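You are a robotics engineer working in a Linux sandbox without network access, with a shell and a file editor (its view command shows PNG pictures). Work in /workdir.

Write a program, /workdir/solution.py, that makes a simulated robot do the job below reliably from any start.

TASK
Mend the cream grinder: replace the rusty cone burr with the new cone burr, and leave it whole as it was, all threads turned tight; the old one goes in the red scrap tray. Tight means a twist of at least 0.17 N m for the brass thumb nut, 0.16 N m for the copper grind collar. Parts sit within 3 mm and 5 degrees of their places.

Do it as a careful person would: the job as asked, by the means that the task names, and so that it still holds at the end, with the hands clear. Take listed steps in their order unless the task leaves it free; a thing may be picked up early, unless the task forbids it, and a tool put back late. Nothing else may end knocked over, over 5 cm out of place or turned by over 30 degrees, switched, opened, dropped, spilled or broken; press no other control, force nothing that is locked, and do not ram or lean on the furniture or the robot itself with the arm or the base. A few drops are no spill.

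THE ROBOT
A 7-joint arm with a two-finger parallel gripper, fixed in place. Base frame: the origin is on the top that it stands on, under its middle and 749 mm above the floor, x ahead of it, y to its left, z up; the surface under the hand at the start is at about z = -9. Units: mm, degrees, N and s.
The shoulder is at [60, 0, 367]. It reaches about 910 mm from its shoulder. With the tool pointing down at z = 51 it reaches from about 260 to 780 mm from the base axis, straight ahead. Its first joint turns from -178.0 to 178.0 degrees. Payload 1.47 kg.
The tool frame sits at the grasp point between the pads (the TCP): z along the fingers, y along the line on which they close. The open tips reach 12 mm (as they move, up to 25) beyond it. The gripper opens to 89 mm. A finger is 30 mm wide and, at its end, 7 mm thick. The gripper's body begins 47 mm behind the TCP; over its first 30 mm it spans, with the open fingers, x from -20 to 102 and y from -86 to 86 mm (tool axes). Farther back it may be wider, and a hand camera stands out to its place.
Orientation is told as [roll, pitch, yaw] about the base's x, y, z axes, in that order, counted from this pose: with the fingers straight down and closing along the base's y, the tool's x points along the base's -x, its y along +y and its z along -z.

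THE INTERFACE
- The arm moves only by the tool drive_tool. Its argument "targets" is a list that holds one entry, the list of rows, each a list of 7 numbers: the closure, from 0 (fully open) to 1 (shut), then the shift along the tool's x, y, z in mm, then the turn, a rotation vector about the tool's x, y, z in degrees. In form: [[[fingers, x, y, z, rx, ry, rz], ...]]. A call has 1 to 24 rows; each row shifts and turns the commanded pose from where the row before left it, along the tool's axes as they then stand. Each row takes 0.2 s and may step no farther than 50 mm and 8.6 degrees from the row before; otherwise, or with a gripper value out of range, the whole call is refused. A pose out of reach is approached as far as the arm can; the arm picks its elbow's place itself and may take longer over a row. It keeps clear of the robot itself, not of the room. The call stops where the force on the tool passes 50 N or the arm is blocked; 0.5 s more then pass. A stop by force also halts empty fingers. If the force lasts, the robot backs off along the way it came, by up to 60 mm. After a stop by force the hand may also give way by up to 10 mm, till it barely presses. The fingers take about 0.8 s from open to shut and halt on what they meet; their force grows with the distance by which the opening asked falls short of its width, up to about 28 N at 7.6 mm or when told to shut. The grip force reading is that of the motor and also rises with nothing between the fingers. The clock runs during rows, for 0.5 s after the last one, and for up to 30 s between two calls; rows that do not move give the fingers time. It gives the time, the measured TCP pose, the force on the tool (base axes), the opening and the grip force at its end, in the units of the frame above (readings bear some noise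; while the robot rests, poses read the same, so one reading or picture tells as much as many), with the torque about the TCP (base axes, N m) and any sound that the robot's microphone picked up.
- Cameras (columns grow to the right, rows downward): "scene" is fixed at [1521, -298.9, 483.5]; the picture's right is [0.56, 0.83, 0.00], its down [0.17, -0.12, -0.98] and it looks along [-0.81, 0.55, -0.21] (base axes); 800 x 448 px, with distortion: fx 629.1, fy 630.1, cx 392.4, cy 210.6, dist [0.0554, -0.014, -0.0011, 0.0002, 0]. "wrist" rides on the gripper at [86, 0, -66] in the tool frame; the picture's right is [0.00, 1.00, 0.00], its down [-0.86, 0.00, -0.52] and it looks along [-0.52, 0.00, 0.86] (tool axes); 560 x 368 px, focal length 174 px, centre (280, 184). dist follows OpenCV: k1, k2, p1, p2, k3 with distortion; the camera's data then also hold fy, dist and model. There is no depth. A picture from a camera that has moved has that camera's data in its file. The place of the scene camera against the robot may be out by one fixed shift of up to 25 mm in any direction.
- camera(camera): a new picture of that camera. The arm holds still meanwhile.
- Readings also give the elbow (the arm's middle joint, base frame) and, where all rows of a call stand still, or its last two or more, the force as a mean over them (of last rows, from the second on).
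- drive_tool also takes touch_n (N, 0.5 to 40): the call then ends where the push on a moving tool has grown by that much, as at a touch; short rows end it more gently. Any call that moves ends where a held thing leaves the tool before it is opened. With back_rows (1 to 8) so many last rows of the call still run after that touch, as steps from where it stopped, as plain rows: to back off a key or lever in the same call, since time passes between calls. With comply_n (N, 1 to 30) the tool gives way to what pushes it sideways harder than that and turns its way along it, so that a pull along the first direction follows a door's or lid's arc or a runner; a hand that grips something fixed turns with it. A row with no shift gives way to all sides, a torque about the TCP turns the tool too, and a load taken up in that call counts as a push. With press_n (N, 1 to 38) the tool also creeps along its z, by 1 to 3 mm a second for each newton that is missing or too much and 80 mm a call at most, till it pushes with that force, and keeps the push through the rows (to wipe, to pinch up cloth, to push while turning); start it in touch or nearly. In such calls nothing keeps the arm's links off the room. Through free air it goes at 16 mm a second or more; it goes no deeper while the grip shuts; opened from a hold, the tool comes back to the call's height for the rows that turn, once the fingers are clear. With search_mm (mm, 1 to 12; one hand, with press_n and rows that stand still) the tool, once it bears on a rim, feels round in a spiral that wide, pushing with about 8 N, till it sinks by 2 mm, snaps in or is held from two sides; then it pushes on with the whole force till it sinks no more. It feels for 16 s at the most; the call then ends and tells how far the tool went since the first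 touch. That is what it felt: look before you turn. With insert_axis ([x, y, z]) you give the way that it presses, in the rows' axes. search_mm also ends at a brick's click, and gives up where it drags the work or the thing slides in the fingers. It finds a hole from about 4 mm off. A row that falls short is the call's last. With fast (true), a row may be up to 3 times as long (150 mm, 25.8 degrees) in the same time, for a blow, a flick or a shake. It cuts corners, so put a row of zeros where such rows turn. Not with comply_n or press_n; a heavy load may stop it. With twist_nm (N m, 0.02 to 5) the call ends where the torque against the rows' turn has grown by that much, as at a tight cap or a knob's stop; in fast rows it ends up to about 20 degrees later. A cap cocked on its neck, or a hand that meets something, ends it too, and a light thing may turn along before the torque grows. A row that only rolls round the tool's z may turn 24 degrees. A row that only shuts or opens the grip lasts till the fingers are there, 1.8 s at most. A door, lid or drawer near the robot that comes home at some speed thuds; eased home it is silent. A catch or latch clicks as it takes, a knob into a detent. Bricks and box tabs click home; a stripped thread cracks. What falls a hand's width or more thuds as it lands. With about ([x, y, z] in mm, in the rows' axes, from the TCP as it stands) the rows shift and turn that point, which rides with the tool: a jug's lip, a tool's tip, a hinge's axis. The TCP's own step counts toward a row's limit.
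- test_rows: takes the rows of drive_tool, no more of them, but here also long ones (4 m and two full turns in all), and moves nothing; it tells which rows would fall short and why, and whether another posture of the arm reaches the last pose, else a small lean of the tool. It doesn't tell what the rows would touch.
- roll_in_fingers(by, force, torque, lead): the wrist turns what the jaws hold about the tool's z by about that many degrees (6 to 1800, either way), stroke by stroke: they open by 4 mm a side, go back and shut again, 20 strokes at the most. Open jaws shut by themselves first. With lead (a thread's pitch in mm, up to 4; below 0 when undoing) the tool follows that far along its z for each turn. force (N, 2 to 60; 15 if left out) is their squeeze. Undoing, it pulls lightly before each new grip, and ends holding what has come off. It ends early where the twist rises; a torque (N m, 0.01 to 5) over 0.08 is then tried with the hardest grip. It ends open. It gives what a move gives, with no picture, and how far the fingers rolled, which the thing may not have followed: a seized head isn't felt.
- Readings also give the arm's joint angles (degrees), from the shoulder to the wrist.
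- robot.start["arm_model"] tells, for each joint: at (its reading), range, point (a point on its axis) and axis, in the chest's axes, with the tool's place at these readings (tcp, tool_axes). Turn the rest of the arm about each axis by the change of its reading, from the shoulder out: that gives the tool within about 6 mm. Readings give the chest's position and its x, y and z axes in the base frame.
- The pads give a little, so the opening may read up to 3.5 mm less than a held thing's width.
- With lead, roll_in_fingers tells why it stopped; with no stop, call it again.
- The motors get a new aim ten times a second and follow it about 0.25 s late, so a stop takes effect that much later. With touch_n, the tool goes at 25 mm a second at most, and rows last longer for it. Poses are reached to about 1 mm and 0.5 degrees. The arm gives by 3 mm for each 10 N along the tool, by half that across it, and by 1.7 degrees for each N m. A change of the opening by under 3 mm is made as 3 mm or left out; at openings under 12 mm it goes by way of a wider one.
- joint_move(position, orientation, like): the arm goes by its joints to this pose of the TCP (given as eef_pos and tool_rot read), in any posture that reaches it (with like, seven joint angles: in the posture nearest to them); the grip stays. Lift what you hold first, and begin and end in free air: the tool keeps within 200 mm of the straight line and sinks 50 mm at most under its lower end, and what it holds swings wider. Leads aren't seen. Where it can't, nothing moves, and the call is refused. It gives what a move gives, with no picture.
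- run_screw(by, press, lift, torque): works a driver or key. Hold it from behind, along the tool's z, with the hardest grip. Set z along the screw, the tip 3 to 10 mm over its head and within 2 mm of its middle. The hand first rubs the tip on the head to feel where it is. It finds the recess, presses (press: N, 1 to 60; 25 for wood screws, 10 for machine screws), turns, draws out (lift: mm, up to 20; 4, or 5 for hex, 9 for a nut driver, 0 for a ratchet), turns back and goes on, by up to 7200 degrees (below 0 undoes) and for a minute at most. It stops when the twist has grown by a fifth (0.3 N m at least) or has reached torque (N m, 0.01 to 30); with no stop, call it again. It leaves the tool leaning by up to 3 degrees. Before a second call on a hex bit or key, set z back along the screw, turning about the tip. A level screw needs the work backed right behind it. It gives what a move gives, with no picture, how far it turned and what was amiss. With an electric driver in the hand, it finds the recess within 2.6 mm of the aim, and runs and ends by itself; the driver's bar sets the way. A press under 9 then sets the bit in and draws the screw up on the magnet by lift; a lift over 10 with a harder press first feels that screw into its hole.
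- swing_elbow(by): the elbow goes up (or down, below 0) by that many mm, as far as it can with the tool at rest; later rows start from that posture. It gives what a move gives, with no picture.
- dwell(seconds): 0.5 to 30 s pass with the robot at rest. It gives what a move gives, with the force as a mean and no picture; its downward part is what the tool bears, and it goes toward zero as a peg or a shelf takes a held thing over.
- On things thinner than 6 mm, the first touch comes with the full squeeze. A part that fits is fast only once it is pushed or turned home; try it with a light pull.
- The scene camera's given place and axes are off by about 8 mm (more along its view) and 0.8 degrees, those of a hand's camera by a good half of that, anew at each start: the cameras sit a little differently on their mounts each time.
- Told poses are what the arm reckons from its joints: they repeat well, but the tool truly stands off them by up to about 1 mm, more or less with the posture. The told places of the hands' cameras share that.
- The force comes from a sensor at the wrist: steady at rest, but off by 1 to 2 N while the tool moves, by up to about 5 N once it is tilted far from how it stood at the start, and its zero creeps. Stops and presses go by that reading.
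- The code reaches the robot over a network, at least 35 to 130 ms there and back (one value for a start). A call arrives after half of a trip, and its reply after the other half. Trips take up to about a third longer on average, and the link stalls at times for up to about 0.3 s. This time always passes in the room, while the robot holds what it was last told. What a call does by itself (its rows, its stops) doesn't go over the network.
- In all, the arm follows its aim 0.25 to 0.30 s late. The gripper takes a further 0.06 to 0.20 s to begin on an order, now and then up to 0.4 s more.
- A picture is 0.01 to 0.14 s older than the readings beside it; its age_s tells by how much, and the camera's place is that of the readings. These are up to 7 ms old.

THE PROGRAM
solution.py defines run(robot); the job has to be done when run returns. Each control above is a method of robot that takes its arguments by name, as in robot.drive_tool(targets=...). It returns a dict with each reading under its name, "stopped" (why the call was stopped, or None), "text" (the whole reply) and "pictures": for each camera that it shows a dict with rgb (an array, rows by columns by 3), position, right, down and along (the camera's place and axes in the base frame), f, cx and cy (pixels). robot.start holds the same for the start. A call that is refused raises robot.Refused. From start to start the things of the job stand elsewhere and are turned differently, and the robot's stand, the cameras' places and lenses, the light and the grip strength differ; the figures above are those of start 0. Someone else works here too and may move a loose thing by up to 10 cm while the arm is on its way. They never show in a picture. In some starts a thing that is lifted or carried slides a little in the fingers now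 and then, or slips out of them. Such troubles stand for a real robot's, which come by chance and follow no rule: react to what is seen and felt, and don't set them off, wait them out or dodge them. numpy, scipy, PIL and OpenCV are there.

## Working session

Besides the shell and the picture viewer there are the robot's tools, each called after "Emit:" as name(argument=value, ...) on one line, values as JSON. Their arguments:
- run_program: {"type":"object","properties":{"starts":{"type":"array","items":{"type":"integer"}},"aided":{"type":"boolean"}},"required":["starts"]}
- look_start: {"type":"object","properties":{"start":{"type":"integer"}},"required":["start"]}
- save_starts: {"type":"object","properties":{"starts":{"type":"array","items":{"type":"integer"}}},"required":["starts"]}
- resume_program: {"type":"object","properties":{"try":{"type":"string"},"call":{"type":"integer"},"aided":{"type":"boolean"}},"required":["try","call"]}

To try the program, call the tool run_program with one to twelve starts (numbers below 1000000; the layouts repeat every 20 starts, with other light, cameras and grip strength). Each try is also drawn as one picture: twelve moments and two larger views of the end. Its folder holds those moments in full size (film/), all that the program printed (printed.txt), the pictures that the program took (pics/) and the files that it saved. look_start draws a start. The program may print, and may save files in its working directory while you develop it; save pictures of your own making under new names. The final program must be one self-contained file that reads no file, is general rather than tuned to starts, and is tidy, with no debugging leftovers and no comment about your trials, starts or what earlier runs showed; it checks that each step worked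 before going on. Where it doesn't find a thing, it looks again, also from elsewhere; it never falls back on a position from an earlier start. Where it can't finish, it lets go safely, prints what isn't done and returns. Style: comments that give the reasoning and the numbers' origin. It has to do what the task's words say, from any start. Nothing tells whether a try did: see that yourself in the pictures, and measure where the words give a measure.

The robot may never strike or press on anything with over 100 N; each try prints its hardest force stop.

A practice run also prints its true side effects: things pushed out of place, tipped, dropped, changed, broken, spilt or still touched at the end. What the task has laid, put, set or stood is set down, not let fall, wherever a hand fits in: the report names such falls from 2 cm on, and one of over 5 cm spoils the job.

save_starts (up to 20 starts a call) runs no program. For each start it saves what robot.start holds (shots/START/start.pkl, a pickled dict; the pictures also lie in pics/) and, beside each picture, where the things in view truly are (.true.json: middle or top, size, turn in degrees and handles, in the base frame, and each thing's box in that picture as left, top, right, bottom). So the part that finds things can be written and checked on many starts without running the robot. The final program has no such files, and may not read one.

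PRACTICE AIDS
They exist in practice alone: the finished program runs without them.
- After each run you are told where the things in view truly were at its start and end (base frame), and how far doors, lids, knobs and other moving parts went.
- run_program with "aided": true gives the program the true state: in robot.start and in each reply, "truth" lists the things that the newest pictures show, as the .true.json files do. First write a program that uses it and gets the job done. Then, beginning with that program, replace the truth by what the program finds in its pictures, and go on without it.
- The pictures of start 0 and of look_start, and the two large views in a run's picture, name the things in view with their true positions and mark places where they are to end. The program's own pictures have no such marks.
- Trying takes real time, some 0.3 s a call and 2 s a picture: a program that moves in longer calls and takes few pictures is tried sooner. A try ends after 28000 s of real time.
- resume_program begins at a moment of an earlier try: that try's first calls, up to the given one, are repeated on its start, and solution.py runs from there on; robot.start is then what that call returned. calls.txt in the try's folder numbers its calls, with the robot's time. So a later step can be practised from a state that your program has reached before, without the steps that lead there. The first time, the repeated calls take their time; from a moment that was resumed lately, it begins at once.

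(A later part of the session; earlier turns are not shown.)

View /workdir/v/s.png

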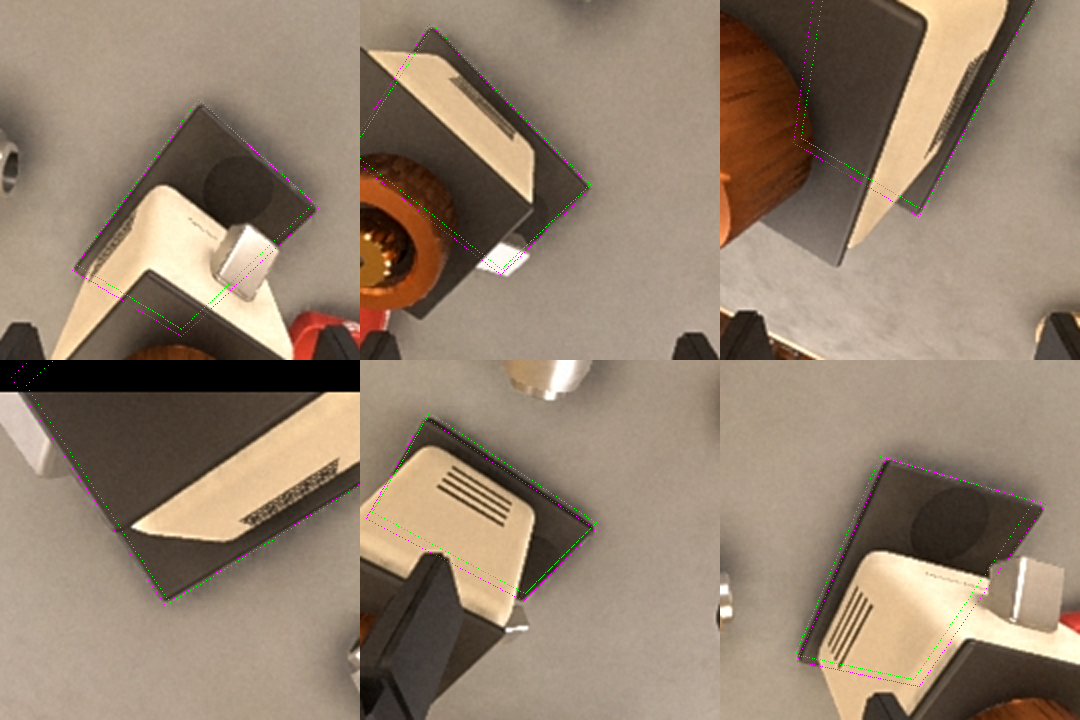

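```bash
cd /workdir/dev; cat src/00_head.py src/10_arm.py
```

```text
"""Replace the cone burr of the cream grinder.

The grinder is a stack of round parts on one upright axis. They come off from
the top, are stood on bare table, and go back in the leaflet's order. Every
part is measured with the hand camera before it is gripped and again in the
fingers, so a part that has been moved or has slipped is dealt with as it is.

Units are mm, degrees, N and N m. Sizes of parts and of the hand were measured
in pictures and by touch; all places and heights are found anew at run time.
"""
import copy
import re
from contextlib import suppress
from dataclasses import dataclass
from functools import cache, cached_property
from itertools import islice

import cv2
import numpy as np
from scipy import ndimage
from scipy.optimize import least_squares
from scipy.spatial.transform import Rotation

EX, EY, UP = np.eye(3)


class Trouble(Exception):
    """A step did not work out; the message says which."""


class OutOfReach(Trouble):
    """There is no clear way for the arm to do something."""


def unit(v):
    v = np.asarray(v, float)
    return v / np.maximum(np.linalg.norm(v, axis=-1, keepdims=True), 1e-9)


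def rot(vector):
    """Matrix of a rotation vector given in degrees."""
    return cv2.Rodrigues(np.radians(np.asarray(vector, float)))[0]


def rotvec(matrix):
    return Rotation.from_matrix(matrix).as_rotvec(degrees=True)


def wrap(angle, period=360.0):
    return (angle + period / 2) % period - period / 2


def compass(angle):
    """Level unit vector(s) at this angle from the base's x axis."""
    a = np.radians(angle)
    return np.stack([np.cos(a), np.sin(a), np.zeros_like(a)], -1)


def bearing(v):
    return float(np.degrees(np.arctan2(v[1], v[0])))


def angle_between(a, b):
    return float(np.degrees(np.arccos(np.clip(unit(a) @ unit(b), -1, 1))))


def swing(a, b):
    """Rotation vector of the shortest turn from direction a to direction b."""
    return unit(np.cross(a, b)) * angle_between(a, b)


def at_height(p, z):
    return np.array([p[0], p[1], z], float)


def level_distance(a, b):
    return np.linalg.norm(np.asarray(a)[..., :2] - np.asarray(b)[..., :2], axis=-1)


def lattice(*axes):
    """All combinations of the given coordinates, one to a row."""
    return np.stack(np.meshgrid(*axes, indexing="ij"), -1).reshape(-1, len(axes)).astype(float)


# ---------------------------------------------------------------- the arm

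FINGERS_DOWN = np.diag([-1.0, 1.0, -1.0])
SHOULDER = np.array([60.0, 0.0, 367.0])
CAMERA = np.array([86.0, 0.0, -66.0])  # in the tool's frame
FULL_OPENING = 89.0
MAX_ROWS = 24
ROW_SHIFT, ROW_TURN, ROW_ROLL = 45.0, 8.4, 23.5  # just inside drive_tool's limits


def tip_reach(opening):
    """How far the tips stand beyond the TCP: the fingers swing forward as they shut."""
    return float(np.interp(opening, [0, 20, 36, 58, 75, 89], [24.3, 25.3, 24.5, 21.6, 17.5, 12.2]))


def azimuth(p):
    return bearing(p - SHOULDER)


def hand(heading, lean=(0, 0, 0)):
    """Tool axes: fingers down with the camera on the side `heading`, then leant over."""
    return rot(lean) @ rot(UP * (heading + 180)) @ FINGERS_DOWN


def heading_and_lean(axes):
    lean = swing(-UP, axes[:, 2])
    return bearing(rot(-lean) @ axes[:, 0]), lean


def outward_lean(p, angle):
    """The lean that points the fingers away from the robot, which lengthens its reach."""
    return np.cross(compass(azimuth(p)), UP) * angle


@cache
def hand_points(opening):
    """Points on the hull of fingers, body, camera and flange, in the tool's frame."""
    tip, half = tip_reach(opening), opening / 2
    points = []
    for back, thick in ((0, 7), (11, 7), (13, 14), (28, 14), (44, 15), (56, 26), (70, 42), (95, 42)):
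        across = [side * (half + t) for side in (-1, 1) for t in (0, thick / 2, thick)]
        points.append(lattice(np.linspace(-15, 15, 5), across, [tip - back]))
    for z, depth, width in ((-47, 20, 52), (-77, 22, 58), (-105, 34, 55), (-130, 38, 45)):
        points.append(lattice([-depth, 0, depth], np.linspace(-width, width, 7), [z]))
    points.append(lattice([68, 86, 104], [-18, 0, 18], [-46, -66, -88]))
    points += [45 * compass(np.arange(0, 360, 30)) + UP * z for z in (-155, -190, -225, -260)]
    return np.vstack(points)


class Kinematics:
    """The arm's chain, to foresee its reach and where its links will be."""

    def __init__(self, model, chest):
        self.zero = np.array(model["at"])
        self.low, self.high = np.array(model["range"]).T
        self.points = np.array(model["point"]) + chest
        self.axes = np.array(model["axis"])
        self.tcp = np.array(model["tcp"]) + chest
        self.tool = np.array(model["tool_axes"]).T

    def forward(self, q):
        turn, shift = np.eye(3), np.zeros(3)
        points, axes = [], []
        for point, axis, change in zip(self.points, self.axes, q - self.zero):
            points.append(turn @ point + shift)
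            axes.append(turn @ axis)
            turn = turn @ rot(axis * change)
            shift = points[-1] - turn @ point
        return turn @ self.tcp + shift, turn @ self.tool, np.array(points), np.array(axes)

    def solve(self, p, axes, q):
        """Joint angles near q that reach the pose with a little to spare, or None."""
        spare = np.array([3, 3, 3, 3, 3, 3, 4.0])
        # The elbow is straight at about 23 degrees, and is not to come near that.
        low = np.maximum(self.low + spare, [-999, -999, -999, 33, -999, -999, -999])
        for _ in range(30):
            now, now_axes, points, joint_axes = self.forward(q)
            error = np.r_[(p - now) / 300, np.radians(rotvec(axes @ now_axes.T))]
            if np.linalg.norm(error) < 0.006:
                return q
            jacobian = np.vstack([np.cross(joint_axes, now - points).T / 300, joint_axes.T])
            step = jacobian.T @ np.linalg.solve(jacobian @ jacobian.T + 1e-3 * np.eye(6), error)
            step = np.degrees(step) / max(1, np.abs(step).max() / 0.5)
            q = np.clip(q + step, low, self.high - spare)
        return None

    def elbow_up(self, p, axes):
        """The plain posture for a pose: elbow up, in the plane through shoulder and wrist."""
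        toward = azimuth(p - 250 * axes[:, 2])
        roll = np.clip(wrap(toward - heading_and_lean(axes)[0]), -165, 165)
        return self.solve(p, axes, np.array([toward, 25, 0, 105, 0, 60, roll], float))

    def link_points(self, q):
        """Points along the middle of the upper arm and of the forearm, which widens toward the wrist."""
        joints, axes = self.forward(q)[2:]
        forearm = [np.linspace(joints[3], joints[5] + aside * axes[5], 12) for aside in (-60, 0, 60)]
        return np.vstack([np.linspace(joints[1], joints[3], 5)[3:], *forearm])


class Arm:
    """Moves given as poses in the base frame, on top of drive_tool's relative rows."""

    def __init__(self, robot):
        self.robot = robot
        self.read(robot.start)
        self.chain = Kinematics(robot.start["arm_model"], robot.start["chest position"])
        self.aim, self.aim_axes = self.p, self.axes  # the commanded pose
        self.closure = float(np.clip(1 - self.opening / FULL_OPENING, 0, 1))

    def read(self, reply):
        self.p = np.array(reply["eef_pos"], float)
        self.axes = Rotation.from_euler("xyz", reply["tool_rot"], degrees=True).as_matrix() @ FINGERS_DOWN
        self.q = np.array(reply["joint angles"], float)
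        self.force = np.array(reply.get("mean force", reply["ft_force"]), float)
        self.twist = reply["torque"][2]
        self.opening = reply["opening"]
        self.squeeze = reply["gripper_force"]
        self.stopped = reply["stopped"] or ("out of reach" if "out of reach" in reply.get("text", "") else "")

    def order(self, control, **arguments):
        try:
            self.read(control(**arguments))
        except self.robot.Refused as refusal:
            raise Trouble(f"a move was refused ({refusal})") from refusal

    def drive(self, steps, **guards):
        """Run steps (shift, turn) in the tool's axes. True if they ran to their end."""
        for first in range(0, len(steps), MAX_ROWS):
            batch = np.array(steps[first:first + MAX_ROWS], float)
            rows = [[self.closure, *step] for step in batch.tolist()]
            self.order(self.robot.drive_tool, targets=[rows], **guards)
            self.follow_aim(batch)
            if self.stopped:
                return False
        return True

    def follow_aim(self, steps):
        """Keep track of the commanded pose, from which the next rows will start."""
        halted = re.search(r"row (\d+)", self.stopped)
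        last = int(halted.group(1)) if halted else None
        for number, step in enumerate(steps[:last], 1):
            shift, share = self.aim_axes @ step[:3], 1.0
            if number == last:
                share = (self.p - self.aim) @ shift / max(shift @ shift, 1e-6)
            self.aim = self.aim + share * shift
            self.aim_axes = self.aim_axes @ rot(np.clip(share, 0, 1) * step[3:])
        reset = self.stopped and "row's line" not in self.stopped
        if reset or np.linalg.norm(self.aim - self.p) > 10:
            self.aim, self.aim_axes = self.p, self.axes

    def is_at(self, p, axes):
        return np.linalg.norm(self.p - p) < 4 and np.linalg.norm(rotvec(self.axes @ axes.T)) < 2.5

    def settle(self):
        """In free air the tool is at its aim, give or take half a millimetre of scatter."""
        gap = self.p - self.aim
        self.aim = self.aim + gap * (1.0 if np.linalg.norm(gap) > 1.6 else 0.35)
        gap = rotvec(self.axes @ self.aim_axes.T)
        self.aim_axes = rot(gap * (1.0 if np.linalg.norm(gap) > 0.9 else 0.25)) @ self.aim_axes

    def through(self, poses, pace=ROW_SHIFT, rest=0, **guards):
        """Go straight from pose to pose, `pace` mm a row, then stand for `rest` rows."""
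        steps, p, axes = [], self.aim, self.aim_axes
        for goal, goal_axes in poses:
            shift, turn = goal - p, rotvec(axes.T @ goal_axes)
            count = int(max(np.linalg.norm(shift) / pace, np.linalg.norm(turn) / ROW_TURN)) + 1
            for _ in range(count):
                steps.append(np.r_[axes.T @ shift, turn] / count)
                axes = axes @ rot(turn / count)
            p = goal
        return self.drive(steps + [np.zeros(6)] * rest, **guards)

    def can_follow(self, poses):
        """Ask the robot whether its joints, as they now stand, allow a way through these poses."""
        poses = [(self.aim, self.aim_axes), *poses[::-(len(poses) // MAX_ROWS + 1)][::-1]]
        rows = [np.r_[self.closure, (goal - p) @ axes, rotvec(axes.T @ goal_axes)].tolist()
                for (p, axes), (goal, goal_axes) in zip(poses, poses[1:])]
        try:
            return not self.robot.test_rows(targets=[rows])["text"].startswith("would fall short")
        except self.robot.Refused:
            return False

    def move(self, p, axes=None, **options):
        return self.through([(p, self.aim_axes if axes is None else axes)], **options)

    def roll(self, angle, pitch=0.0, sink=0.0, pace=ROW_ROLL, rest=0, **guards):
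        """Turn about the tool's z (clockwise from above is positive), following a thread of this pitch."""
        count = int(abs(angle) / pace) + 1
        step = np.array([0, 0, pitch / 360, 0, 0, 1]) * angle / count
        first = [np.array([0, 0, sink, 0, 0, 0])] if sink else []
        return self.drive(first + [step] * count + [np.zeros(6)] * rest, **guards)

    @property
    def heading(self):
        return heading_and_lean(self.aim_axes)[0]

    @property
    def wound(self):
        """How far the hand is rolled clockwise from the middle of the last joint's range."""
        return wrap(azimuth(self.aim) - self.heading - self.q[6]) + self.q[6]

    def set_opening(self, opening):
        """Have the fingers go to this opening during the next move."""
        self.closure = float(np.clip(1 - opening / FULL_OPENING, 0, 1))

    def fingers(self, opening):
        self.set_opening(opening)
        return self.drive([np.zeros(6)] * 4)  # the extra rows allow for a gripper that starts late

    def swing_to(self, p, axes):
        """Go by the joints into the plain posture. The tool sags on the way: use it high up."""
        posture = self.chain.elbow_up(p, axes)
        if posture is None:
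            raise Trouble("a pose is out of the arm's reach")
        angles = Rotation.from_matrix(axes @ FINGERS_DOWN).as_euler("xyz", degrees=True)
        self.order(self.robot.joint_move, position=p.tolist(), orientation=angles.tolist(), like=posture.tolist())
        self.aim, self.aim_axes = p, axes
        self.settle()


class HeightMap:
    """The top of whatever stands on the table, on a grid about the robot."""

    CELL, HALF = 4.0, 1200.0

    def __init__(self, table):
        ticks = np.arange(-self.HALF, self.HALF, self.CELL)
        self.x, self.y = np.meshgrid(ticks, ticks)
        self.top = np.full(self.x.shape, table, np.float32)

    def local(self, centre, yaw):
        """The cells' coordinates in a frame at `centre`, turned by `yaw`."""
        (c, s, _), dx, dy = compass(yaw), self.x - centre[0], self.y - centre[1]
        return c * dx + s * dy, c * dy - s * dx

    def add(self, cells, top):
        self.top = np.where(cells, np.maximum(self.top, top), self.top).astype(np.float32)

    def add_box(self, centre, yaw, size, top):
        u, v = self.local(centre, yaw)
        self.add((abs(u) < size[0] / 2) & (abs(v) < size[1] / 2), top)

    def add_post(self, centre, radius, top):
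        self.add(np.hypot(self.x - centre[0], self.y - centre[1]) < radius, top)

    def widened(self, by):
        size = 2 * int(round(by / self.CELL)) + 1
        return cv2.dilate(self.top, cv2.getStructuringElement(cv2.MORPH_ELLIPSE, (size, size)))

    def lookup(self, grid, points):
        cells = np.rint((points[..., :2] + self.HALF) / self.CELL).astype(int).clip(0, len(grid) - 1)
        return grid[cells[..., 1], cells[..., 0]]


class Planner:
    """Checks poses and finds ways for the hand and the arm's links over a height map."""

    LINK_RADIUS = 52.0
    WRIST_BACK = 247.0  # from the TCP back to the wrist's middle

    def __init__(self, arm, heights):
        self.arm, self.heights = arm, heights
        self.tight = heights.widened(4)
        self.roomy = heights.widened(16)
        # Only the robot's own column and mast are taller than this, and it avoids those by itself.
        self.for_links = np.minimum(heights.widened(40), 270)

    def headroom(self, grid, points):
        return float((points[..., 2] - self.heights.lookup(grid, points)).min())

    def reaches(self, p, axes):
        wrist = p - self.WRIST_BACK * axes[:, 2] - SHOULDER
        if np.linalg.norm(wrist) < 260 or np.linalg.norm(wrist[:2]) < 225:  # the arm would fold onto itself
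            return False
        chain = self.arm.chain
        q = chain.elbow_up(p, axes)
        return q is not None and self.headroom(self.for_links, chain.link_points(q)) > self.LINK_RADIUS

    def allows(self, p, axes, hull, margin=0.0):
        """Whether the arm can stand at this pose with `hull` (tool frame) clear of everything."""
        clear = self.headroom(self.roomy if margin else self.tight, p + hull @ axes.T) >= margin
        return clear and self.reaches(p, axes)

    def within_reach(self, p, axes):
        """The point p, drawn in or pushed out as far as the wrist needs at that height."""
        wrist = p - self.WRIST_BACK * axes[:, 2] - SHOULDER
        out = np.hypot(wrist[0], wrist[1])
        # Upper arm and forearm span 640 mm; the wrist's own offset adds or takes the rest.
        farthest = np.sqrt(max(640.0 ** 2 - wrist[2] ** 2, 0)) + 50 * -axes[2, 2]
        return p + at_height(wrist, 0) / out * (np.clip(out, 270, farthest) - out)

    def arch(self, goal, goal_axes, height):
        """Poses up to `height`, round the shoulder to above the goal, and down to it."""
        start, start_axes = self.arm.aim, self.arm.aim_axes
        ends = []
        for p, axes in ((start, start_axes), (goal, goal_axes)):
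            heading, lean = heading_and_lean(axes)
            top = self.within_reach(at_height(p, height), axes) if height > p[2] + 1 else p
            # The last joint cannot pass the side that faces the robot, so the
            # heading is counted from the outward direction and never wrapped.
            toward = azimuth(top - self.WRIST_BACK * axes[:, 2])
            roll = wrap(heading - toward)
            if not ends:
                roll = wrap(roll + self.arm.q[6]) - self.arm.q[6]
            # The lean turns along with the heading, so that what is held at a slant stays upright.
            lean = rot(-UP * heading) @ lean
            ends.append(np.r_[azimuth(top), level_distance(top, SHOULDER), top[2], toward + roll, lean])
        change = ends[1] - ends[0]
        length = np.linalg.norm([np.radians(change[0]) * max(ends[0][1], ends[1][1]), *change[1:3]])
        count = int(max(length / ROW_SHIFT, 1.05 * np.linalg.norm(change[3:]) / ROW_TURN)) + 2
        poses = [(at_height(SHOULDER + s[1] * compass(s[0]), s[2]), hand(s[3], rot(UP * s[3]) @ s[4:]))
                 for s in np.linspace(*ends, count)]
        if np.linalg.norm(poses[0][0] - start) < 1:
            poses = poses[1:]
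        if np.linalg.norm(poses[-1][0] - goal) > 1e-3:
            poses.append((goal, goal_axes))
        return poses

    def passable(self, poses, hull, berth):
        start, goal = self.arm.aim, poses[-1][0]
        p, checks = start, []
        for next_p, axes in poses:
            count = int(np.linalg.norm(next_p - p) / 20) + 2
            checks += [(between, axes) for between in np.linspace(p, next_p, count)[1:]]
            p = next_p
        first, last = start + hull @ self.arm.aim_axes.T, goal + hull @ poses[-1][1].T
        # Near its ends a way may be as tight as the ends themselves are.
        least = min(0, self.headroom(self.tight, first), self.headroom(self.tight, last)) - 0.1
        for p, axes in checks:
            points = p + hull @ axes.T
            if min(abs(points - first).max(), abs(points - last).max()) < 45:
                if self.headroom(self.tight, points) < least:
                    return False
            elif self.headroom(self.roomy, points) < berth:
                return False
        return all(self.reaches(p, axes) for p, axes in checks[2::3])

    def route(self, goal, goal_axes, hull, berth=14.0):
        """The lowest way to a pose that passes `berth` above everything, or None."""
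        lowest = min(self.arm.aim[2], goal[2])
        if level_distance(self.arm.aim, goal) > 100:
            # Low things may have been moved since they were seen, so long ways pass over them all.
            lowest = max(lowest, self.heights.top.min() + 52 - (hull @ goal_axes.T)[:, 2].min())
        for height in np.arange(lowest, 480, 30):
            poses = self.arch(goal, goal_axes, height)
            if self.passable(poses, hull, berth):
                return poses
        return None
```

```bash
cd /workdir/dev; cat build.sh; cat trace.py; ./build.sh trace.py; wc -l ../solution.py
```

```text
#!/bin/bash
# core.py = all sources; solution.py = all sources + optional extra files
cd /workdir/dev && cat src/[0-9]*.py > core.py
if [ "$1" != "core" ]; then cat core.py "$@" > ../solution.py; fi


# ======== development harness (not part of the final program) ========
import pickle as _pk, time as _time, inspect as _insp, functools as _ft, traceback as _tb
_L = open('log.txt', 'w'); _S = dict(depth=0, n=0, calls=0, truth={}, job=None)
def _f(x):
    if isinstance(x, Part): return x.name.split()[-1] if x not in (NEW, RUSTY, RING, PILE) else 'pile' if x is PILE else x.name.split()[0]
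    if isinstance(x, Pose): return f'P({_f(x.foot)} t{x.tilt:.1f}@{bearing(x.axis):.0f})'
    if isinstance(x, View): return f"V{x.picture.get('n', 0)}"
    if isinstance(x, Shape): return 'S'
    if isinstance(x, np.ndarray):
        if x.shape == (3, 3): h, l = heading_and_lean(x); return f'H({h:.1f} l{l[0]:.1f},{l[1]:.1f})'
        return '[' + ' '.join(f'{v:.1f}' for v in x) + ']' if x.ndim == 1 and len(x) < 9 else f'A{x.shape}'
    if isinstance(x, (float, np.floating)): return f'{x:.2f}'
    if isinstance(x, (list, tuple)): return '(' + ', '.join(_f(v) for v in x[:4]) + (f' ..{len(x)}' if len(x) > 4 else '') + ')'
    if callable(x): return getattr(x, '__name__', 'fn')
    return str(x)
def log(*a): print(' ' * _S['depth'] + ' '.join(_f(x) for x in a), file=_L, flush=True)
def _wrap(cls, name, quiet):
    fn = getattr(cls, name)
    @_ft.wraps(fn)
    def w(self, *a, **k):
        if isinstance(self, Lookout): _S['job'] = self
        if not quiet: log('>' + name, *a)
        _S['depth'] += 1; t = _time.process_time()
        try: r = fn(self, *a, **k)
        except Exception as e:
            _S['depth'] -= 1
            if not getattr(e, 'logged', 0): log('!!' + name, repr(e)); e.logged = 1
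            raise
        _S['depth'] -= 1; t = _time.process_time() - t
        if name in ('sight_held', 'shut_on'): log('=' + name, self.in_hand, r, self.last_held if r is not None else self.arm.squeeze)
        elif name == 'sight_grinder': log('=' + name, r, self.bench.axis, self.bench.yaw)
        elif name == 'sits_right': log('=sits_right', r, *self.last_seat)
        elif name == 'survey': log('=survey', self.mount, self.bench.axis, self.bench.yaw, *[(k, *v) for k, v in self.bench.panels.items()])
        elif quiet: log('=' + name, *a[:quiet - 1], '->', r, f'{t:.0f}s' if t > 2 else '')
        return r
    setattr(cls, name, w)
for _c in (Lookout, Handler, Mender):
    for _n, _v in list(vars(_c).items()):
        if _insp.isfunction(_v) and _n not in ('__init__', 'look', 'hull', 'planner', 'check_hold', 'travel', 'grip_point', 'placings', 'grasps', 'slot_heading', 'heading_for', 'held_pose', 'shifts', 'plan_shift', 'is_handy', 'take_fitted', 'look_at', 'look_round', 'persist', 'mend', 'hover', 'take', 'lower', 'let_go', 'lift_clear', 'allow_for_slide', 'follow', 'sides', 'grips', 'sides_for', 'peer_under'):
            _wrap(_c, _n, {'fit_upright': 1, 'resting_places': 2, 'spot_lid': 1, 'tab_bearing': 1, 'plan_shift': 1, 'sight_held': 1, 'sight_grinder': 1, 'shut_on': 1, 'comes_away': 1, 'sits_right': 2, 'in_tray': 1}.get(_n, 0))
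_wrap(Bench, 'find_panel', 2)
class _Proxy:
    def __init__(s, r): s.r = r; s.start = r.start; s.Refused = r.Refused; s.note(r.start); _pk.dump(r.start, open('start.pkl', 'wb'))
    def note(s, o):
        for t in o.get('truth', []):
            if 'centre' in t: _S['truth'][t['name']] = t
    def __getattr__(s, name):
        def call(**k):
            o = getattr(s.r, name)(**k); s.note(o); _S['calls'] += 1; j = _S['job']
            if name == 'camera':
                P = o['pictures'][k['camera']]; _S['n'] += 1; P['n'] = _S['n']
                tag = [f.function for f in _insp.stack()[1:] if f.function not in ('w', 'look', 'call', 'look_at', 'look_round', 'peer_under', '<listcomp>', '<genexpr>')][0]
                b = j.bench
                _pk.dump(dict(P, p=j.arm.p, R=j.arm.axes, opening=j.arm.opening, truth=dict(_S['truth']), mount=j.mount, held=j.held and j.held.name, in_hand=j.held and (j.in_hand.foot, j.in_hand.axis),
                              bench=b and dict(axis=b.axis, yaw=b.yaw, grey=b.grey, fitted={x.name: v for x, v in b.fitted.items()}, lost={x.name: v for x, v in b.lost.items()}, loose={x.name: (v.foot, v.axis) for x, v in b.loose.items()}, panels=dict(b.panels))), open(f"p{_S['n']:03d}_{tag}.pkl", 'wb'))
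                log(f"#{_S['calls']} pic {_S['n']} {tag}")
            elif name == 'test_rows':
                if o['text'].startswith('would') or _S['calls'] < 25: log(f"#{_S['calls']} test", o['text'][:120])
            elif 'eef_pos' in o:
                R = Rotation.from_euler('xyz', o['tool_rot'], degrees=True).as_matrix() @ FINGERS_DOWN; rows = np.array(k.get('targets', [[[0] * 7]])[0], float)
                st = (o['stopped'] or '').replace('stopped in ', '').split(';')[0].replace('the force on the tool changed by as much as was asked', 'touch').replace('the torque grew by the amount asked', 'twist')
                extra = [l for l in o['text'].split('\n') if any(w in l for w in ('sound', 'hear', 'click', 'crack', 'thud', 'first touch', 'short'))]
                t = j and j.held and _S['truth'].get((j.held.pieces or [j.held])[0].name)
                log(f"#{_S['calls']} t{o['clock']:.0f} {len(rows)}r d{_f(rows[:, 1:4].sum(0))} rz{rows[:, 6].sum():.0f}", *[f'{a}={_f(v)}' for a, v in k.items() if a not in ('targets', 'like', 'position', 'orientation')], '|', np.array(o['eef_pos']), R,
                    'F', np.array(o.get('mean force', o['ft_force'])), f"T{o['torque'][2]:.2f} o{o['opening']:.1f}", st, *extra, f"true{t['centre']} tilt{t['tilt']}" if t else '', f"yaw{t['yaw']:.0f}" if t and j.held.pitch else '', 'q' + str([int(v) for v in o['joint angles']]) if abs(o['joint angles'][2]) > 50 or j and j.held is PILE and len(rows) > 8 and not k.get('touch_n') or 'short' in st else '')
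            return o
        return call
_run = run
def run(robot):
    try: _run(_Proxy(robot))
    except Exception: log(_tb.format_exc()); raise
2092 ../solution.py
```

```bash
cd /workdir/dev; cat src/30_things.py
```

```text
# ---------------------------------------------------------------- the parts and the table

@dataclass
class Colour:
    """Ranges of hue, saturation and brightness, taken against the grey of the table.

    Dividing by the table's colour removes the camera's cast and the light's strength.
    """
    hue: tuple = (-180, 180)
    saturation: tuple = (0, 1)
    brightness: tuple = (0, 99)

    def fits(self, rgb, grey):
        hsv = cv2.cvtColor((rgb / grey).astype(np.float32).reshape(-1, 1, 3), cv2.COLOR_RGB2HSV)
        hsv[..., 0] = wrap(hsv[..., 0])
        low, high = np.transpose([self.hue, self.saturation, self.brightness])
        return ((hsv >= low) & (hsv <= high)).all(-1).reshape(rgb.shape[:-1]).astype(np.float32)


TABLE_GREY = Colour(saturation=(0, 0.16), brightness=(0.55, 1.4))  # from shadow to sheen
DARK = Colour(saturation=(0, 0.6), brightness=(0, 0.68))


@dataclass(eq=False)
class Part:
    name: str
    shape: Shape
    colour: Colour
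    seat: float   # height of its foot over the table when it is in the grinder
    width: float  # where the fingers take it
    tips: float   # height of the fingertips over its foot when they do
    steady: float = 30.0      # a tilt from which it safely drops back onto its foot
    lying: tuple = (90, 180)  # tilts at which it comes to rest if it falls over
    perches: tuple = ()       # heights at which it may ride on parts that have come down with it
    squash: float = 0.0       # how far it is squeezed, if it is too soft for the full grip
    pitch: float = 0.0        # of its thread, if it has one,
    thread: float = 0.0       # the length of that thread,
    tight: float = 0.0        # and the twist that the task asks for
    pieces: tuple = ()        # the loose parts that it is piled up from, if any
    slant: float = 0.0        # how far from the vertical the fingers come at it

    @property
    def gape(self):
        """The opening with which the fingers pass over it."""
        return min(self.width + 24, FULL_OPENING)

    def grip(self, pose, heading):
        """The tool's pose, as (p, axes), when the fingers hold the part standing upright at `pose`."""
        axes = hand(heading) @ rot(EY * self.slant)
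        # Of slanted pads only the upper corners pass the axis; the rest stays off the parts above and below.
        tips = pose.foot + self.tips * UP - 4 * at_height(axes[:, 2], 0)
        return tips - tip_reach(self.width - 2) * axes[:, 2], axes

    @cached_property
    def holds(self):
        """Ways for it to sit between the pads, as (cost, slant, pose in the tool's frame, width)."""
        shape, found = self.shape, []
        widest = shape.corners[shape.corners[:, 0] > shape.radius - 0.1, 1].mean()
        usual = (self.tips + shape.height) / 2 + 1
        for extra, height, width in ((0, usual, self.width), (40, widest, 2 * shape.radius)):
            tip = tip_reach(width)
            pad = lattice(np.linspace(-15, 15, 11), [width / 2 + 1.5], tip - np.arange(0, 40, 3))
            for slant in range(-180, 180, 5):
                axis = rot(EY * slant) @ -UP
                for off_middle, depth in ((0, 12), (0, 6), (5, 6), (-5, 6), (9.5, 5.5), (-9.5, 5.5)):
                    pose = Pose([off_middle, 0, tip - depth] - height * axis, axis)
                    if not shape.contains((pad - pose.foot) @ pose.frame()).any():  # nothing wider is in the way
                        found.append((extra + abs(off_middle) - depth, slant, pose, width))
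        return found


BURR_FORM = ([[(4.2, 0), (15, 0), (15, 3), (10, 19), (10, 30), (4.2, 30)]],
             [(15, 0), (10.2, 30), (4.3, 30), (4.2, 0)])
LID = Part("bellows lid",
           Shape([[(0, 0), (21, 0), (21, 6.6), (29, 6.6), (29, 13), (27.1, 16), (9, 16), (9, 27), (7.5, 29), (0, 29)]],
                 [(21, 0), (29, 6.6), (29, 13), (27.1, 16), (9, 27)]),
           Colour((20, 115), (0.07, 0.55), (0.8, 9)), seat=240, width=18, tips=18, steady=55,
           lying=(90, 144), perches=(35, 72))
BELLOWS = Part("bellows",
               Shape([[(21.8, 0), (25.3, 0), (25.3, 8), (29, 8), (29, 42), (21.8, 42)]],
                     [(21.8, 0), (25.3, 0), (29, 8), (29, 42), (21.8, 42)]),
               DARK, seat=205, width=58, tips=21, perches=(37,), squash=5)
HOPPER = Part("dosing hopper",
              Shape([[(14.5, 0), (18, 0), (18, 9), (21, 9), (29, 20), (29, 45), (25.6, 45), (25.6, 23), (14.5, 10)]],
                    [(14.5, 0), (18, 0), (28.7, 20), (29, 45), (25.6, 45), (25.6, 23), (14.5, 10)]),
              Colour(saturation=(0, 0.4)), seat=168, width=58, tips=22, steady=20, lying=(52, 90, 180))
COLLAR = Part("copper grind collar",
              Shape([[(26, 0), (29.3, 0), (29.3, 33), (28.7, 34), (20.4, 34), (19, 32), (19, 23), (26, 23)]],
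                    [(26, 0), (29.3, 0), (28.7, 34), (20.4, 34), (19.1, 31.7)]),
              Colour((5, 42), (0.42, 1)), seat=143, width=59, tips=12, steady=40, pitch=2, thread=6, tight=0.16)
RING = Part("ring burr",
            Shape([[(17, 0), (21.5, 0), (21.5, 22), (13.5, 22), (13.5, 14)]],
                  [(17, 0), (21.5, 0), (21.5, 22), (13.5, 22)]),
            DARK, seat=144, width=43, tips=11.5, steady=40)
NUT = Part("brass thumb nut",
           Shape([[(3.3, 0), (11.7, 0), (11.7, 12.4), (3.3, 12.9)]],
                 [(3.3, 0), (11.7, 0.3), (11.6, 12.4), (3.3, 12.9)]),
           Colour((30, 75), (0.25, 1)), seat=172, width=23.5, tips=2, steady=40, lying=(90,),
           pitch=1, thread=6.2, tight=0.17)
RUSTY = Part("rusty cone burr", Shape(*BURR_FORM), Colour((5, 42), (0.42, 1), (0, 1.1)),
             seat=142, width=20, tips=19, lying=(100, 180))
NEW = Part("new cone burr", Shape(*BURR_FORM, fluted=True), Colour(brightness=(0.45, 99)),
           seat=142, width=20, tips=19, lying=(100, 180))
# The soft bellows is best left alone, so it rides on the hopper together with its lid. The pile is
# too tall to be reached over; at a slant of 50 degrees the lid stays 5 mm clear of the hand's body.
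PILE = Part("hopper with its bellows and lid",
            stacked([(piece.shape, piece.seat - HOPPER.seat) for piece in (HOPPER, BELLOWS, LID)]), Colour(),
            seat=168, width=58, tips=18, lying=(), pieces=(HOPPER, BELLOWS, LID), slant=50)
COVERING = (NUT, RING, COLLAR, PILE)  # what goes on after the cone burr, in order
RANK = {RUSTY: 0, NEW: 0, NUT: 1, RING: 2, COLLAR: 3, PILE: 4, HOPPER: 4, BELLOWS: 5, LID: 6}

# What stays on the grinder's top plate: the threaded neck, and the shaft on its hub.
NECK = Shape([[(16.8, 0), (26, 0), (26, 9.4), (25.6, 10), (23, 10), (23, 2), (16.8, 2)],
              [(0, 0), (4, 0), (4, 29), (3, 30), (3, 40), (0, 40)]],
             [(12.1, 0), (16.8, 2), (23, 10), (25.6, 10), (3, 39.6)])
PLATE_TOP, NECK_TOP = 142.0, 152.0  # of the grinder's body and of its neck, over the table
TAB_TOP = 7.0  # of the ring burr's tabs, over its foot
TRAY_SIZE, TRAY_RIM, TRAY_FLOOR = (140, 110), 25.0, 4.0
CARD_SIZE, CARD_TOP = (100, 80), 12.0
BASE_SIZE, BASE_AHEAD = (116, 162), 19.0  # the grinder's base, whose middle is ahead of the axis
RED = Colour((-15, 15), (0.55, 1), (0.5, 9))


def rectangle(size, height, middle=(0, 0)):
    """A level panel: its middle and its two half sides."""
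    return np.array([(*middle, height), (size[0] / 2, 0, 0), (0, size[1] / 2, 0)], float)


# The leaflet is a sheet, 420 mm wide and 265 mm high, that leans back from its lower edge.
LEAFLET_PANEL = np.array([(0, 76, 136), (210, 0, 0), (0, 76, 129)], float)

# Colour, panel, first step of the search, and the least score that counts as found.
PANELS = {"tray": (RED, rectangle(TRAY_SIZE, TRAY_RIM), 12, 0.55),
          "card": (Colour((24, 48), (0.35, 0.72), (0.8, 9)), rectangle(CARD_SIZE, CARD_TOP), 12, 0.55),
          "leaflet": (Colour(saturation=(0, 0.33), brightness=(1.25, 9)), LEAFLET_PANEL, 24, 0.4)}


def table_colour(views):
    """The table's grey: the bulk of the nearly colourless things under a high camera."""
    found = []
    for view in views:
        points = at_height(view.eye, 0) + lattice(np.arange(-360, 361, 12), np.arange(-360, 361, 12), [0])
        rgb = view.colours(points[view.sees(points)])
        found.append(rgb[(rgb.min(1) > 0.62 * rgb.max(1)) & (rgb.max(1) > 90) & (rgb[:, 0] > 0.97 * rgb[:, 1])])
    return np.median(np.vstack(found), 0)


def colour_share(part, pose, views, grey):
    """How much of what should be the part shows its colour."""
    rims = part.shape.surface(pose)
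    points = rims + 0.25 * (pose.at(part.shape.height / 2) - rims)
    rgb = np.vstack([view.colours(points)[view.sees(points)] for view in views])
    return float(part.colour.fits(rgb, grey).mean()) if len(rgb) else 0.0


def promising(part, views, spots, near):
    """Those spots at which every view that shows them has enough edges for the part to be there."""
    middles = spots + part.shape.height / 2 * UP
    seen = np.array([view.sees(middles) for view in views])
    busy = np.array([sample(view.busyness(part.shape.radius, near), view.project(middles)) for view in views])
    return spots[seen.any(0) & ((busy > 0.05) | ~seen).all(0)]


def search_part(part, views, grey, spots, tilts=(0,), around=()):
    """Poses in which the part may rest on one of `spots`, best first, as (score, pose)."""
    shape, guesses = part.shape, []
    radii, rises = shape.corners[:, 0], shape.corners[:, 1] - shape.height / 2
    tiles = np.unique(np.floor(spots / [50, 50, 25]), axis=0, return_inverse=True)[1].ravel()
    for tile in np.unique(tiles):  # within a tile the outline is much the same
        members = spots[tiles == tile]
        centre = members.mean(0)
        for tilt in np.radians(tilts):
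            lift = (radii * np.sin(tilt) - rises * np.cos(tilt)).max()
            for yaw in np.linspace(0, 360, int(20 * np.sin(tilt)) + 1, endpoint=False):
                axis = np.sin(tilt) * compass(yaw) + np.cos(tilt) * UP
                pose = Pose(centre + lift * UP - shape.height / 2 * axis, axis)
                scores = shape.agreement(pose, views, members - centre, 1.0, around)
                pose = Pose(pose.foot + members[scores.argmax()] - centre, axis)
                guesses.append((scores.max() * min(1, 0.3 + colour_share(part, pose, views, grey)), pose))
    chosen, found = [], []
    for _, pose in sorted(guesses, key=lambda guess: -guess[0]):
        if len(chosen) < 12 and sum(level_distance(pose.foot, other.foot) < 30 for other in chosen) < 4:
            chosen.append(pose)
    for pose in chosen:
        pose = shape.refine(pose, views, np.diag([3, 3, 1.5]), 5 * pose.frame().T[:2], around, (3, 2, 1.5))
        score = shape.agreement(pose, views, around=around)[0]
        found.append((score * min(1, 0.4 + colour_share(part, pose, views, grey)), pose))
    return sorted(found, key=lambda result: -result[0])


def place_panel(views, maps, panel, spots, margin, half_turn=False):
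    """Where a rectangle is that `maps` mark inside its border but not outside: (score, origin, yaw)."""
    ticks = np.linspace(-0.85, 0.85, 6)
    border = np.vstack([lattice(ticks, [-1, 1]), lattice([-1, 1], ticks)])
    fields = [np.dstack([marks * view.open, view.open]) for view, marks in zip(views, maps)]

    def marked(origins, yaw, outset):
        points = panel[0] + border @ (panel[1:] + outset * unit(panel[1:]))
        points = origins[:, None] + points @ rot(UP * yaw).T
        total = sum(sample(field, view.project(points)) for view, field in zip(views, fields)).sum(1)
        return total[:, 0] / np.maximum(total[:, 1], 0.7 * len(border))

    yaws, turn = np.arange(0, 180 if half_turn else 360, 10.0), 10.0
    for _ in range(4):
        scores = np.array([marked(spots, yaw, -margin) - marked(spots, yaw, margin) for yaw in yaws])
        rows, columns = np.nonzero(scores > scores.max() - 0.01)
        middle = len(rows) // 2
        score, origin, yaw = scores.max(), spots[columns[middle]], yaws[rows[middle]]
        steps = np.linspace(-1, 1, 7)
        if len(spots) > 1:
            spots = origin + margin * lattice(steps, steps, [0])
        yaws, turn, margin = yaw + turn * steps, turn / 2, max(margin / 2, 4)
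    return score, origin, yaw


class Bench:
    """What is where: the table, the things on it, the grinder and its parts."""

    CELL = 6.0

    def __init__(self, views, axis):
        self.z = axis[2]  # of the table's top
        self.grey = table_colour(views)
        self.axis = axis  # where the grinder's axis meets the table
        self.yaw = self.grinder_yaw(views)
        self.fitted = dict.fromkeys((RUSTY, *COVERING), 0.0)  # part: how far it stands over its seat
        self.loose = {}   # part: pose, for those that lie about
        self.lost = {}    # part: where it last was, for those that have to be looked for
        self.spent = []   # places at which setting a part down has failed
        self.panels = {}  # name: (origin, yaw), for tray, card and leaflet
        ticks = np.arange(-700, 701, self.CELL)
        self.cells = (axis + lattice(ticks, ticks, [0])).reshape(len(ticks), len(ticks), 3)
        self.views = []
        self.take_in(views)

    def grinder_yaw(self, views):
        not_table = [1 - TABLE_GREY.fits(view.rgb, self.grey) for view in views]
        return place_panel(views, not_table, rectangle(BASE_SIZE, 8, (0, -BASE_AHEAD)), self.axis[None], 10)[2]

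    def refine_yaw(self, view):
        """The straight edges of the top plate give the grinder's turn to half a degree."""
        yaws = self.yaw + np.arange(-25, 25, 0.25)
        outward = compass(yaws[:, None] + np.arange(0, 360, 90))[:, None, :, None]
        along = np.cross(UP, outward)
        edges = outward * np.arange(41, 52, 0.3)[:, None, None, None] + along * np.linspace(-40, 40, 27)[:, None]
        scores = view.follows(self.axis + PLATE_TOP * UP + edges, along).mean(-1).max(1).mean(1)
        if scores.max() > 0.5:
            self.yaw = yaws[scores.argmax()]

    def find_panel(self, name, views):
        """Note where the tray, the card or the leaflet is. False if these views do not show it."""
        colour, panel, margin, least = PANELS[name]
        maps = [ndimage.grey_closing(colour.fits(view.rgb, self.grey), 7) for view in views]  # fills in print
        stride = int(margin / self.CELL)
        spots = self.cells[::stride, ::stride].reshape(-1, 3)
        spots = spots[sum(sample(marks, view.project(spots)) for view, marks in zip(views, maps)) > 0.5]
        if len(spots) < 2:
            return False
        score, origin, yaw = place_panel(views, maps, panel, spots, margin, name != "leaflet")
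        if score > least:
            self.panels[name] = origin, yaw
        return score > least

    def take_in(self, views):
        """Map the bare table, and look for the panels that are still missing."""
        self.views += views
        bare = sum(view.sees(self.cells) * TABLE_GREY.fits(view.colours(self.cells), self.grey)
                   for view in self.views)
        patches = ndimage.label(ndimage.binary_opening(bare > 0))[0]
        self.bare = patches == np.bincount(patches[patches > 0]).argmax()
        outline = cv2.convexHull(np.argwhere(self.bare)[:, ::-1].astype(np.int32))
        self.table_top = cv2.fillConvexPoly(np.zeros(self.bare.shape, np.uint8), outline, 1) > 0
        for name in PANELS:
            if name not in self.panels:
                self.find_panel(name, self.views)

    def leaflet_points(self):
        origin, yaw = self.panels["leaflet"]
        points = LEAFLET_PANEL[0] + lattice(*[np.linspace(-1, 1, 15)] * 2) @ LEAFLET_PANEL[1:]
        return origin + points @ rot(UP * yaw).T

    def lookup(self, grid, x, y):
        first = self.cells[0, 0]
        return sample(grid.astype(np.float32), np.stack([y - first[1], x - first[0]], -1) / self.CELL)

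    def seat(self, part):
        return Pose.upright(self.axis + part.seat * UP)

    def may_be_fitted(self, part):
        """Whether all that belongs under a part is on the grinder, or is lost along with it."""
        return sum(RANK[other] < RANK[part] for other in (*self.fitted, *self.lost)) == RANK[part] >= len(self.fitted)

    def lose(self, part, near):
        self.forget(part)
        self.lost[part] = near

    def forget(self, part):
        for record in (self.fitted, self.loose, self.lost):
            record.pop(part, None)

    def note(self, part, pose):
        """Record where a part has been seen, which may be back on the grinder."""
        self.forget(part)
        rise = part.shape.surface(pose)[:, 2].max() - self.seat(part).at(part.shape.height)[2]
        if level_distance(pose.foot, self.axis) < 3 and pose.tilt < 5 and -3 < rise < part.thread + 3:
            self.fitted[part] = float(np.clip(rise, 0, part.thread))
            for other in [other for other in self.lost if other in PILE.pieces and RANK[other] < RANK[part]]:
                self.note(other, self.seat(other))  # nothing else could be holding it up
        else:
            self.loose[part] = pose

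    def stack(self):
        """The neck and the parts that are now on it, as one shape standing on the top plate."""
        pieces = [(part.shape, part.seat + rise - PLATE_TOP) for part, rise in self.fitted.items()]
        return stacked([(NECK, 0), *pieces]), Pose.upright(self.axis + PLATE_TOP * UP)

    def stack_top(self):
        return self.z + PLATE_TOP + self.stack()[0].height

    def body_points(self):
        return self.axis + lattice([-45, 45], [-45, 45], [25, PLATE_TOP]) @ rot(UP * self.yaw).T

    def base_corners(self, height):
        corners = np.array([(1, 1, 1), (1, 1, -1), (1, -1, -1), (1, -1, 1)]) @ rectangle(BASE_SIZE, height, (0, -BASE_AHEAD))
        return self.axis + corners @ rot(UP * self.yaw).T

    def known_heights(self, without=None):
        """A height map of the things whose shape and place are known."""
        heights, z = HeightMap(self.z), self.z
        heights.add_box((0, 40), 0, (280, 340), 105)  # the robot's own plate,
        heights.add_post(SHOULDER, 70, 430)           # its column
        heights.add_post((-100, 170), 45, 2000)       # and its mast
        heights.add_box(self.axis - BASE_AHEAD * compass(self.yaw + 90), self.yaw, BASE_SIZE, z + 14)
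        heights.add_box(self.axis - 30 * compass(self.yaw + 90), self.yaw, (36, 90), z + 125)  # the spout
        heights.add_box(self.axis, self.yaw, (98, 98), z + PLATE_TOP)
        heights.add_post(self.axis, NECK.radius, z + NECK_TOP)
        heights.add_post(self.axis, 3, z + PLATE_TOP + NECK.height)
        for part, rise in self.fitted.items():
            if part is not without:
                radius = part.shape.radius if part is LID else part.width / 2
                heights.add_post(self.axis, radius, z + part.seat + rise + part.shape.height)
        if "tray" in self.panels:
            u, v = heights.local(*self.panels["tray"])
            outside = np.maximum(abs(u) - TRAY_SIZE[0] / 2, abs(v) - TRAY_SIZE[1] / 2)
            heights.add(outside < 3, z + np.where(outside > -10, TRAY_RIM, TRAY_FLOOR))
        if "card" in self.panels:
            heights.add_box(*self.panels["card"], CARD_SIZE, z + CARD_TOP)
            heights.add_post(self.panels["card"][0], 5, z + 2 * CARD_TOP)  # its peg
        if "leaflet" in self.panels:
            u, v = heights.local(*self.panels["leaflet"])
            heights.add((abs(u) < 212) & (abs(v - 97) < 99), z + np.minimum(267, 10 + 1.7 * v))
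        for part, pose in self.loose.items():
            if part is not without:
                points, middle = part.shape.surface(pose), pose.at(part.shape.height / 2)
                heights.add_post(middle, level_distance(points, middle).max(), points[:, 2].max())
        return heights

    def clutter(self, heights):
        """The cells of a height map where something unknown, such as cloth, covers the table."""
        known = ndimage.binary_dilation(heights.top > self.z + 1, iterations=4)
        covered = (self.lookup(self.table_top & ~self.bare, heights.x, heights.y) > 0.5) & ~known
        return cv2.morphologyEx(covered.astype(np.uint8), cv2.MORPH_OPEN, np.ones((15, 15), np.uint8)) > 0

    def heights(self, without=None):
        """A height map of all that the arm has to keep clear of, with safe guesses for the unknown."""
        heights = self.known_heights(without)
        clutter = ndimage.binary_dilation(self.clutter(heights), iterations=3)
        if without in self.loose:  # round a part that lies there, the fingers feel their way
            clutter &= np.hypot(*heights.local(self.loose[without].foot, 0)) > without.shape.radius + 55
        heights.add(clutter, self.z + 70)
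        table = ndimage.binary_dilation(self.table_top, iterations=8)
        heights.add(self.lookup(table, heights.x, heights.y) < 0.5, self.z + 200)  # there may be a counter
        for part, near in self.lost.items():
            if level_distance(near, self.axis) < 120:  # it may be perched on the grinder
                heights.add_post(self.axis, 55, max(self.stack_top(), self.z + part.seat) + part.shape.height + 20)
        return heights

    def supports(self, near, radius):
        """Spots about a point on which a part may rest, and those from which it may lean on a step."""
        heights = self.known_heights()
        steps = np.arange(-radius, radius + 0.1, 3.0)
        spots = at_height(near, 0) + lattice(steps, steps, [0])
        spots = spots[self.lookup(self.table_top, *spots.T[:2]) > 0.5]
        highest, lowest, step = (heights.lookup(grid, spots)[:, None] for grid in (
            heights.widened(4), ndimage.minimum_filter(heights.top, 7), heights.widened(28)))
        on_cloth = spots[heights.lookup(self.clutter(heights), spots)]
        leaning = (spots + lowest * UP)[(step - lowest > 4).ravel()]
        cushioned = [on_cloth + (self.z + depth) * UP for depth in (12, 24)]
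        return np.vstack([spots + highest * UP, leaning, *cushioned]), leaning

    def free_spots(self, room, elbow_room, near, without=None):
        """Bare places in easy reach, `room` from anything and `elbow_room` from what is tall, nearest first."""
        heights = self.heights(without)
        tops = heights.lookup(heights.top, self.cells) - self.z
        good = ndimage.distance_transform_edt(self.bare & (tops < 1)) * self.CELL > room
        good &= ndimage.distance_transform_edt(tops < 80) * self.CELL > elbow_room
        good &= abs(level_distance(self.cells, SHOULDER) - 470) < 150
        for spot in self.spent:
            good &= level_distance(self.cells, spot) > 60
        spots, spaced = self.cells[good], []
        while len(spots):
            spaced.append(spots[level_distance(spots, near).argmin()])
            spots = spots[level_distance(spots, spaced[-1]) > 50]
        return spaced
```

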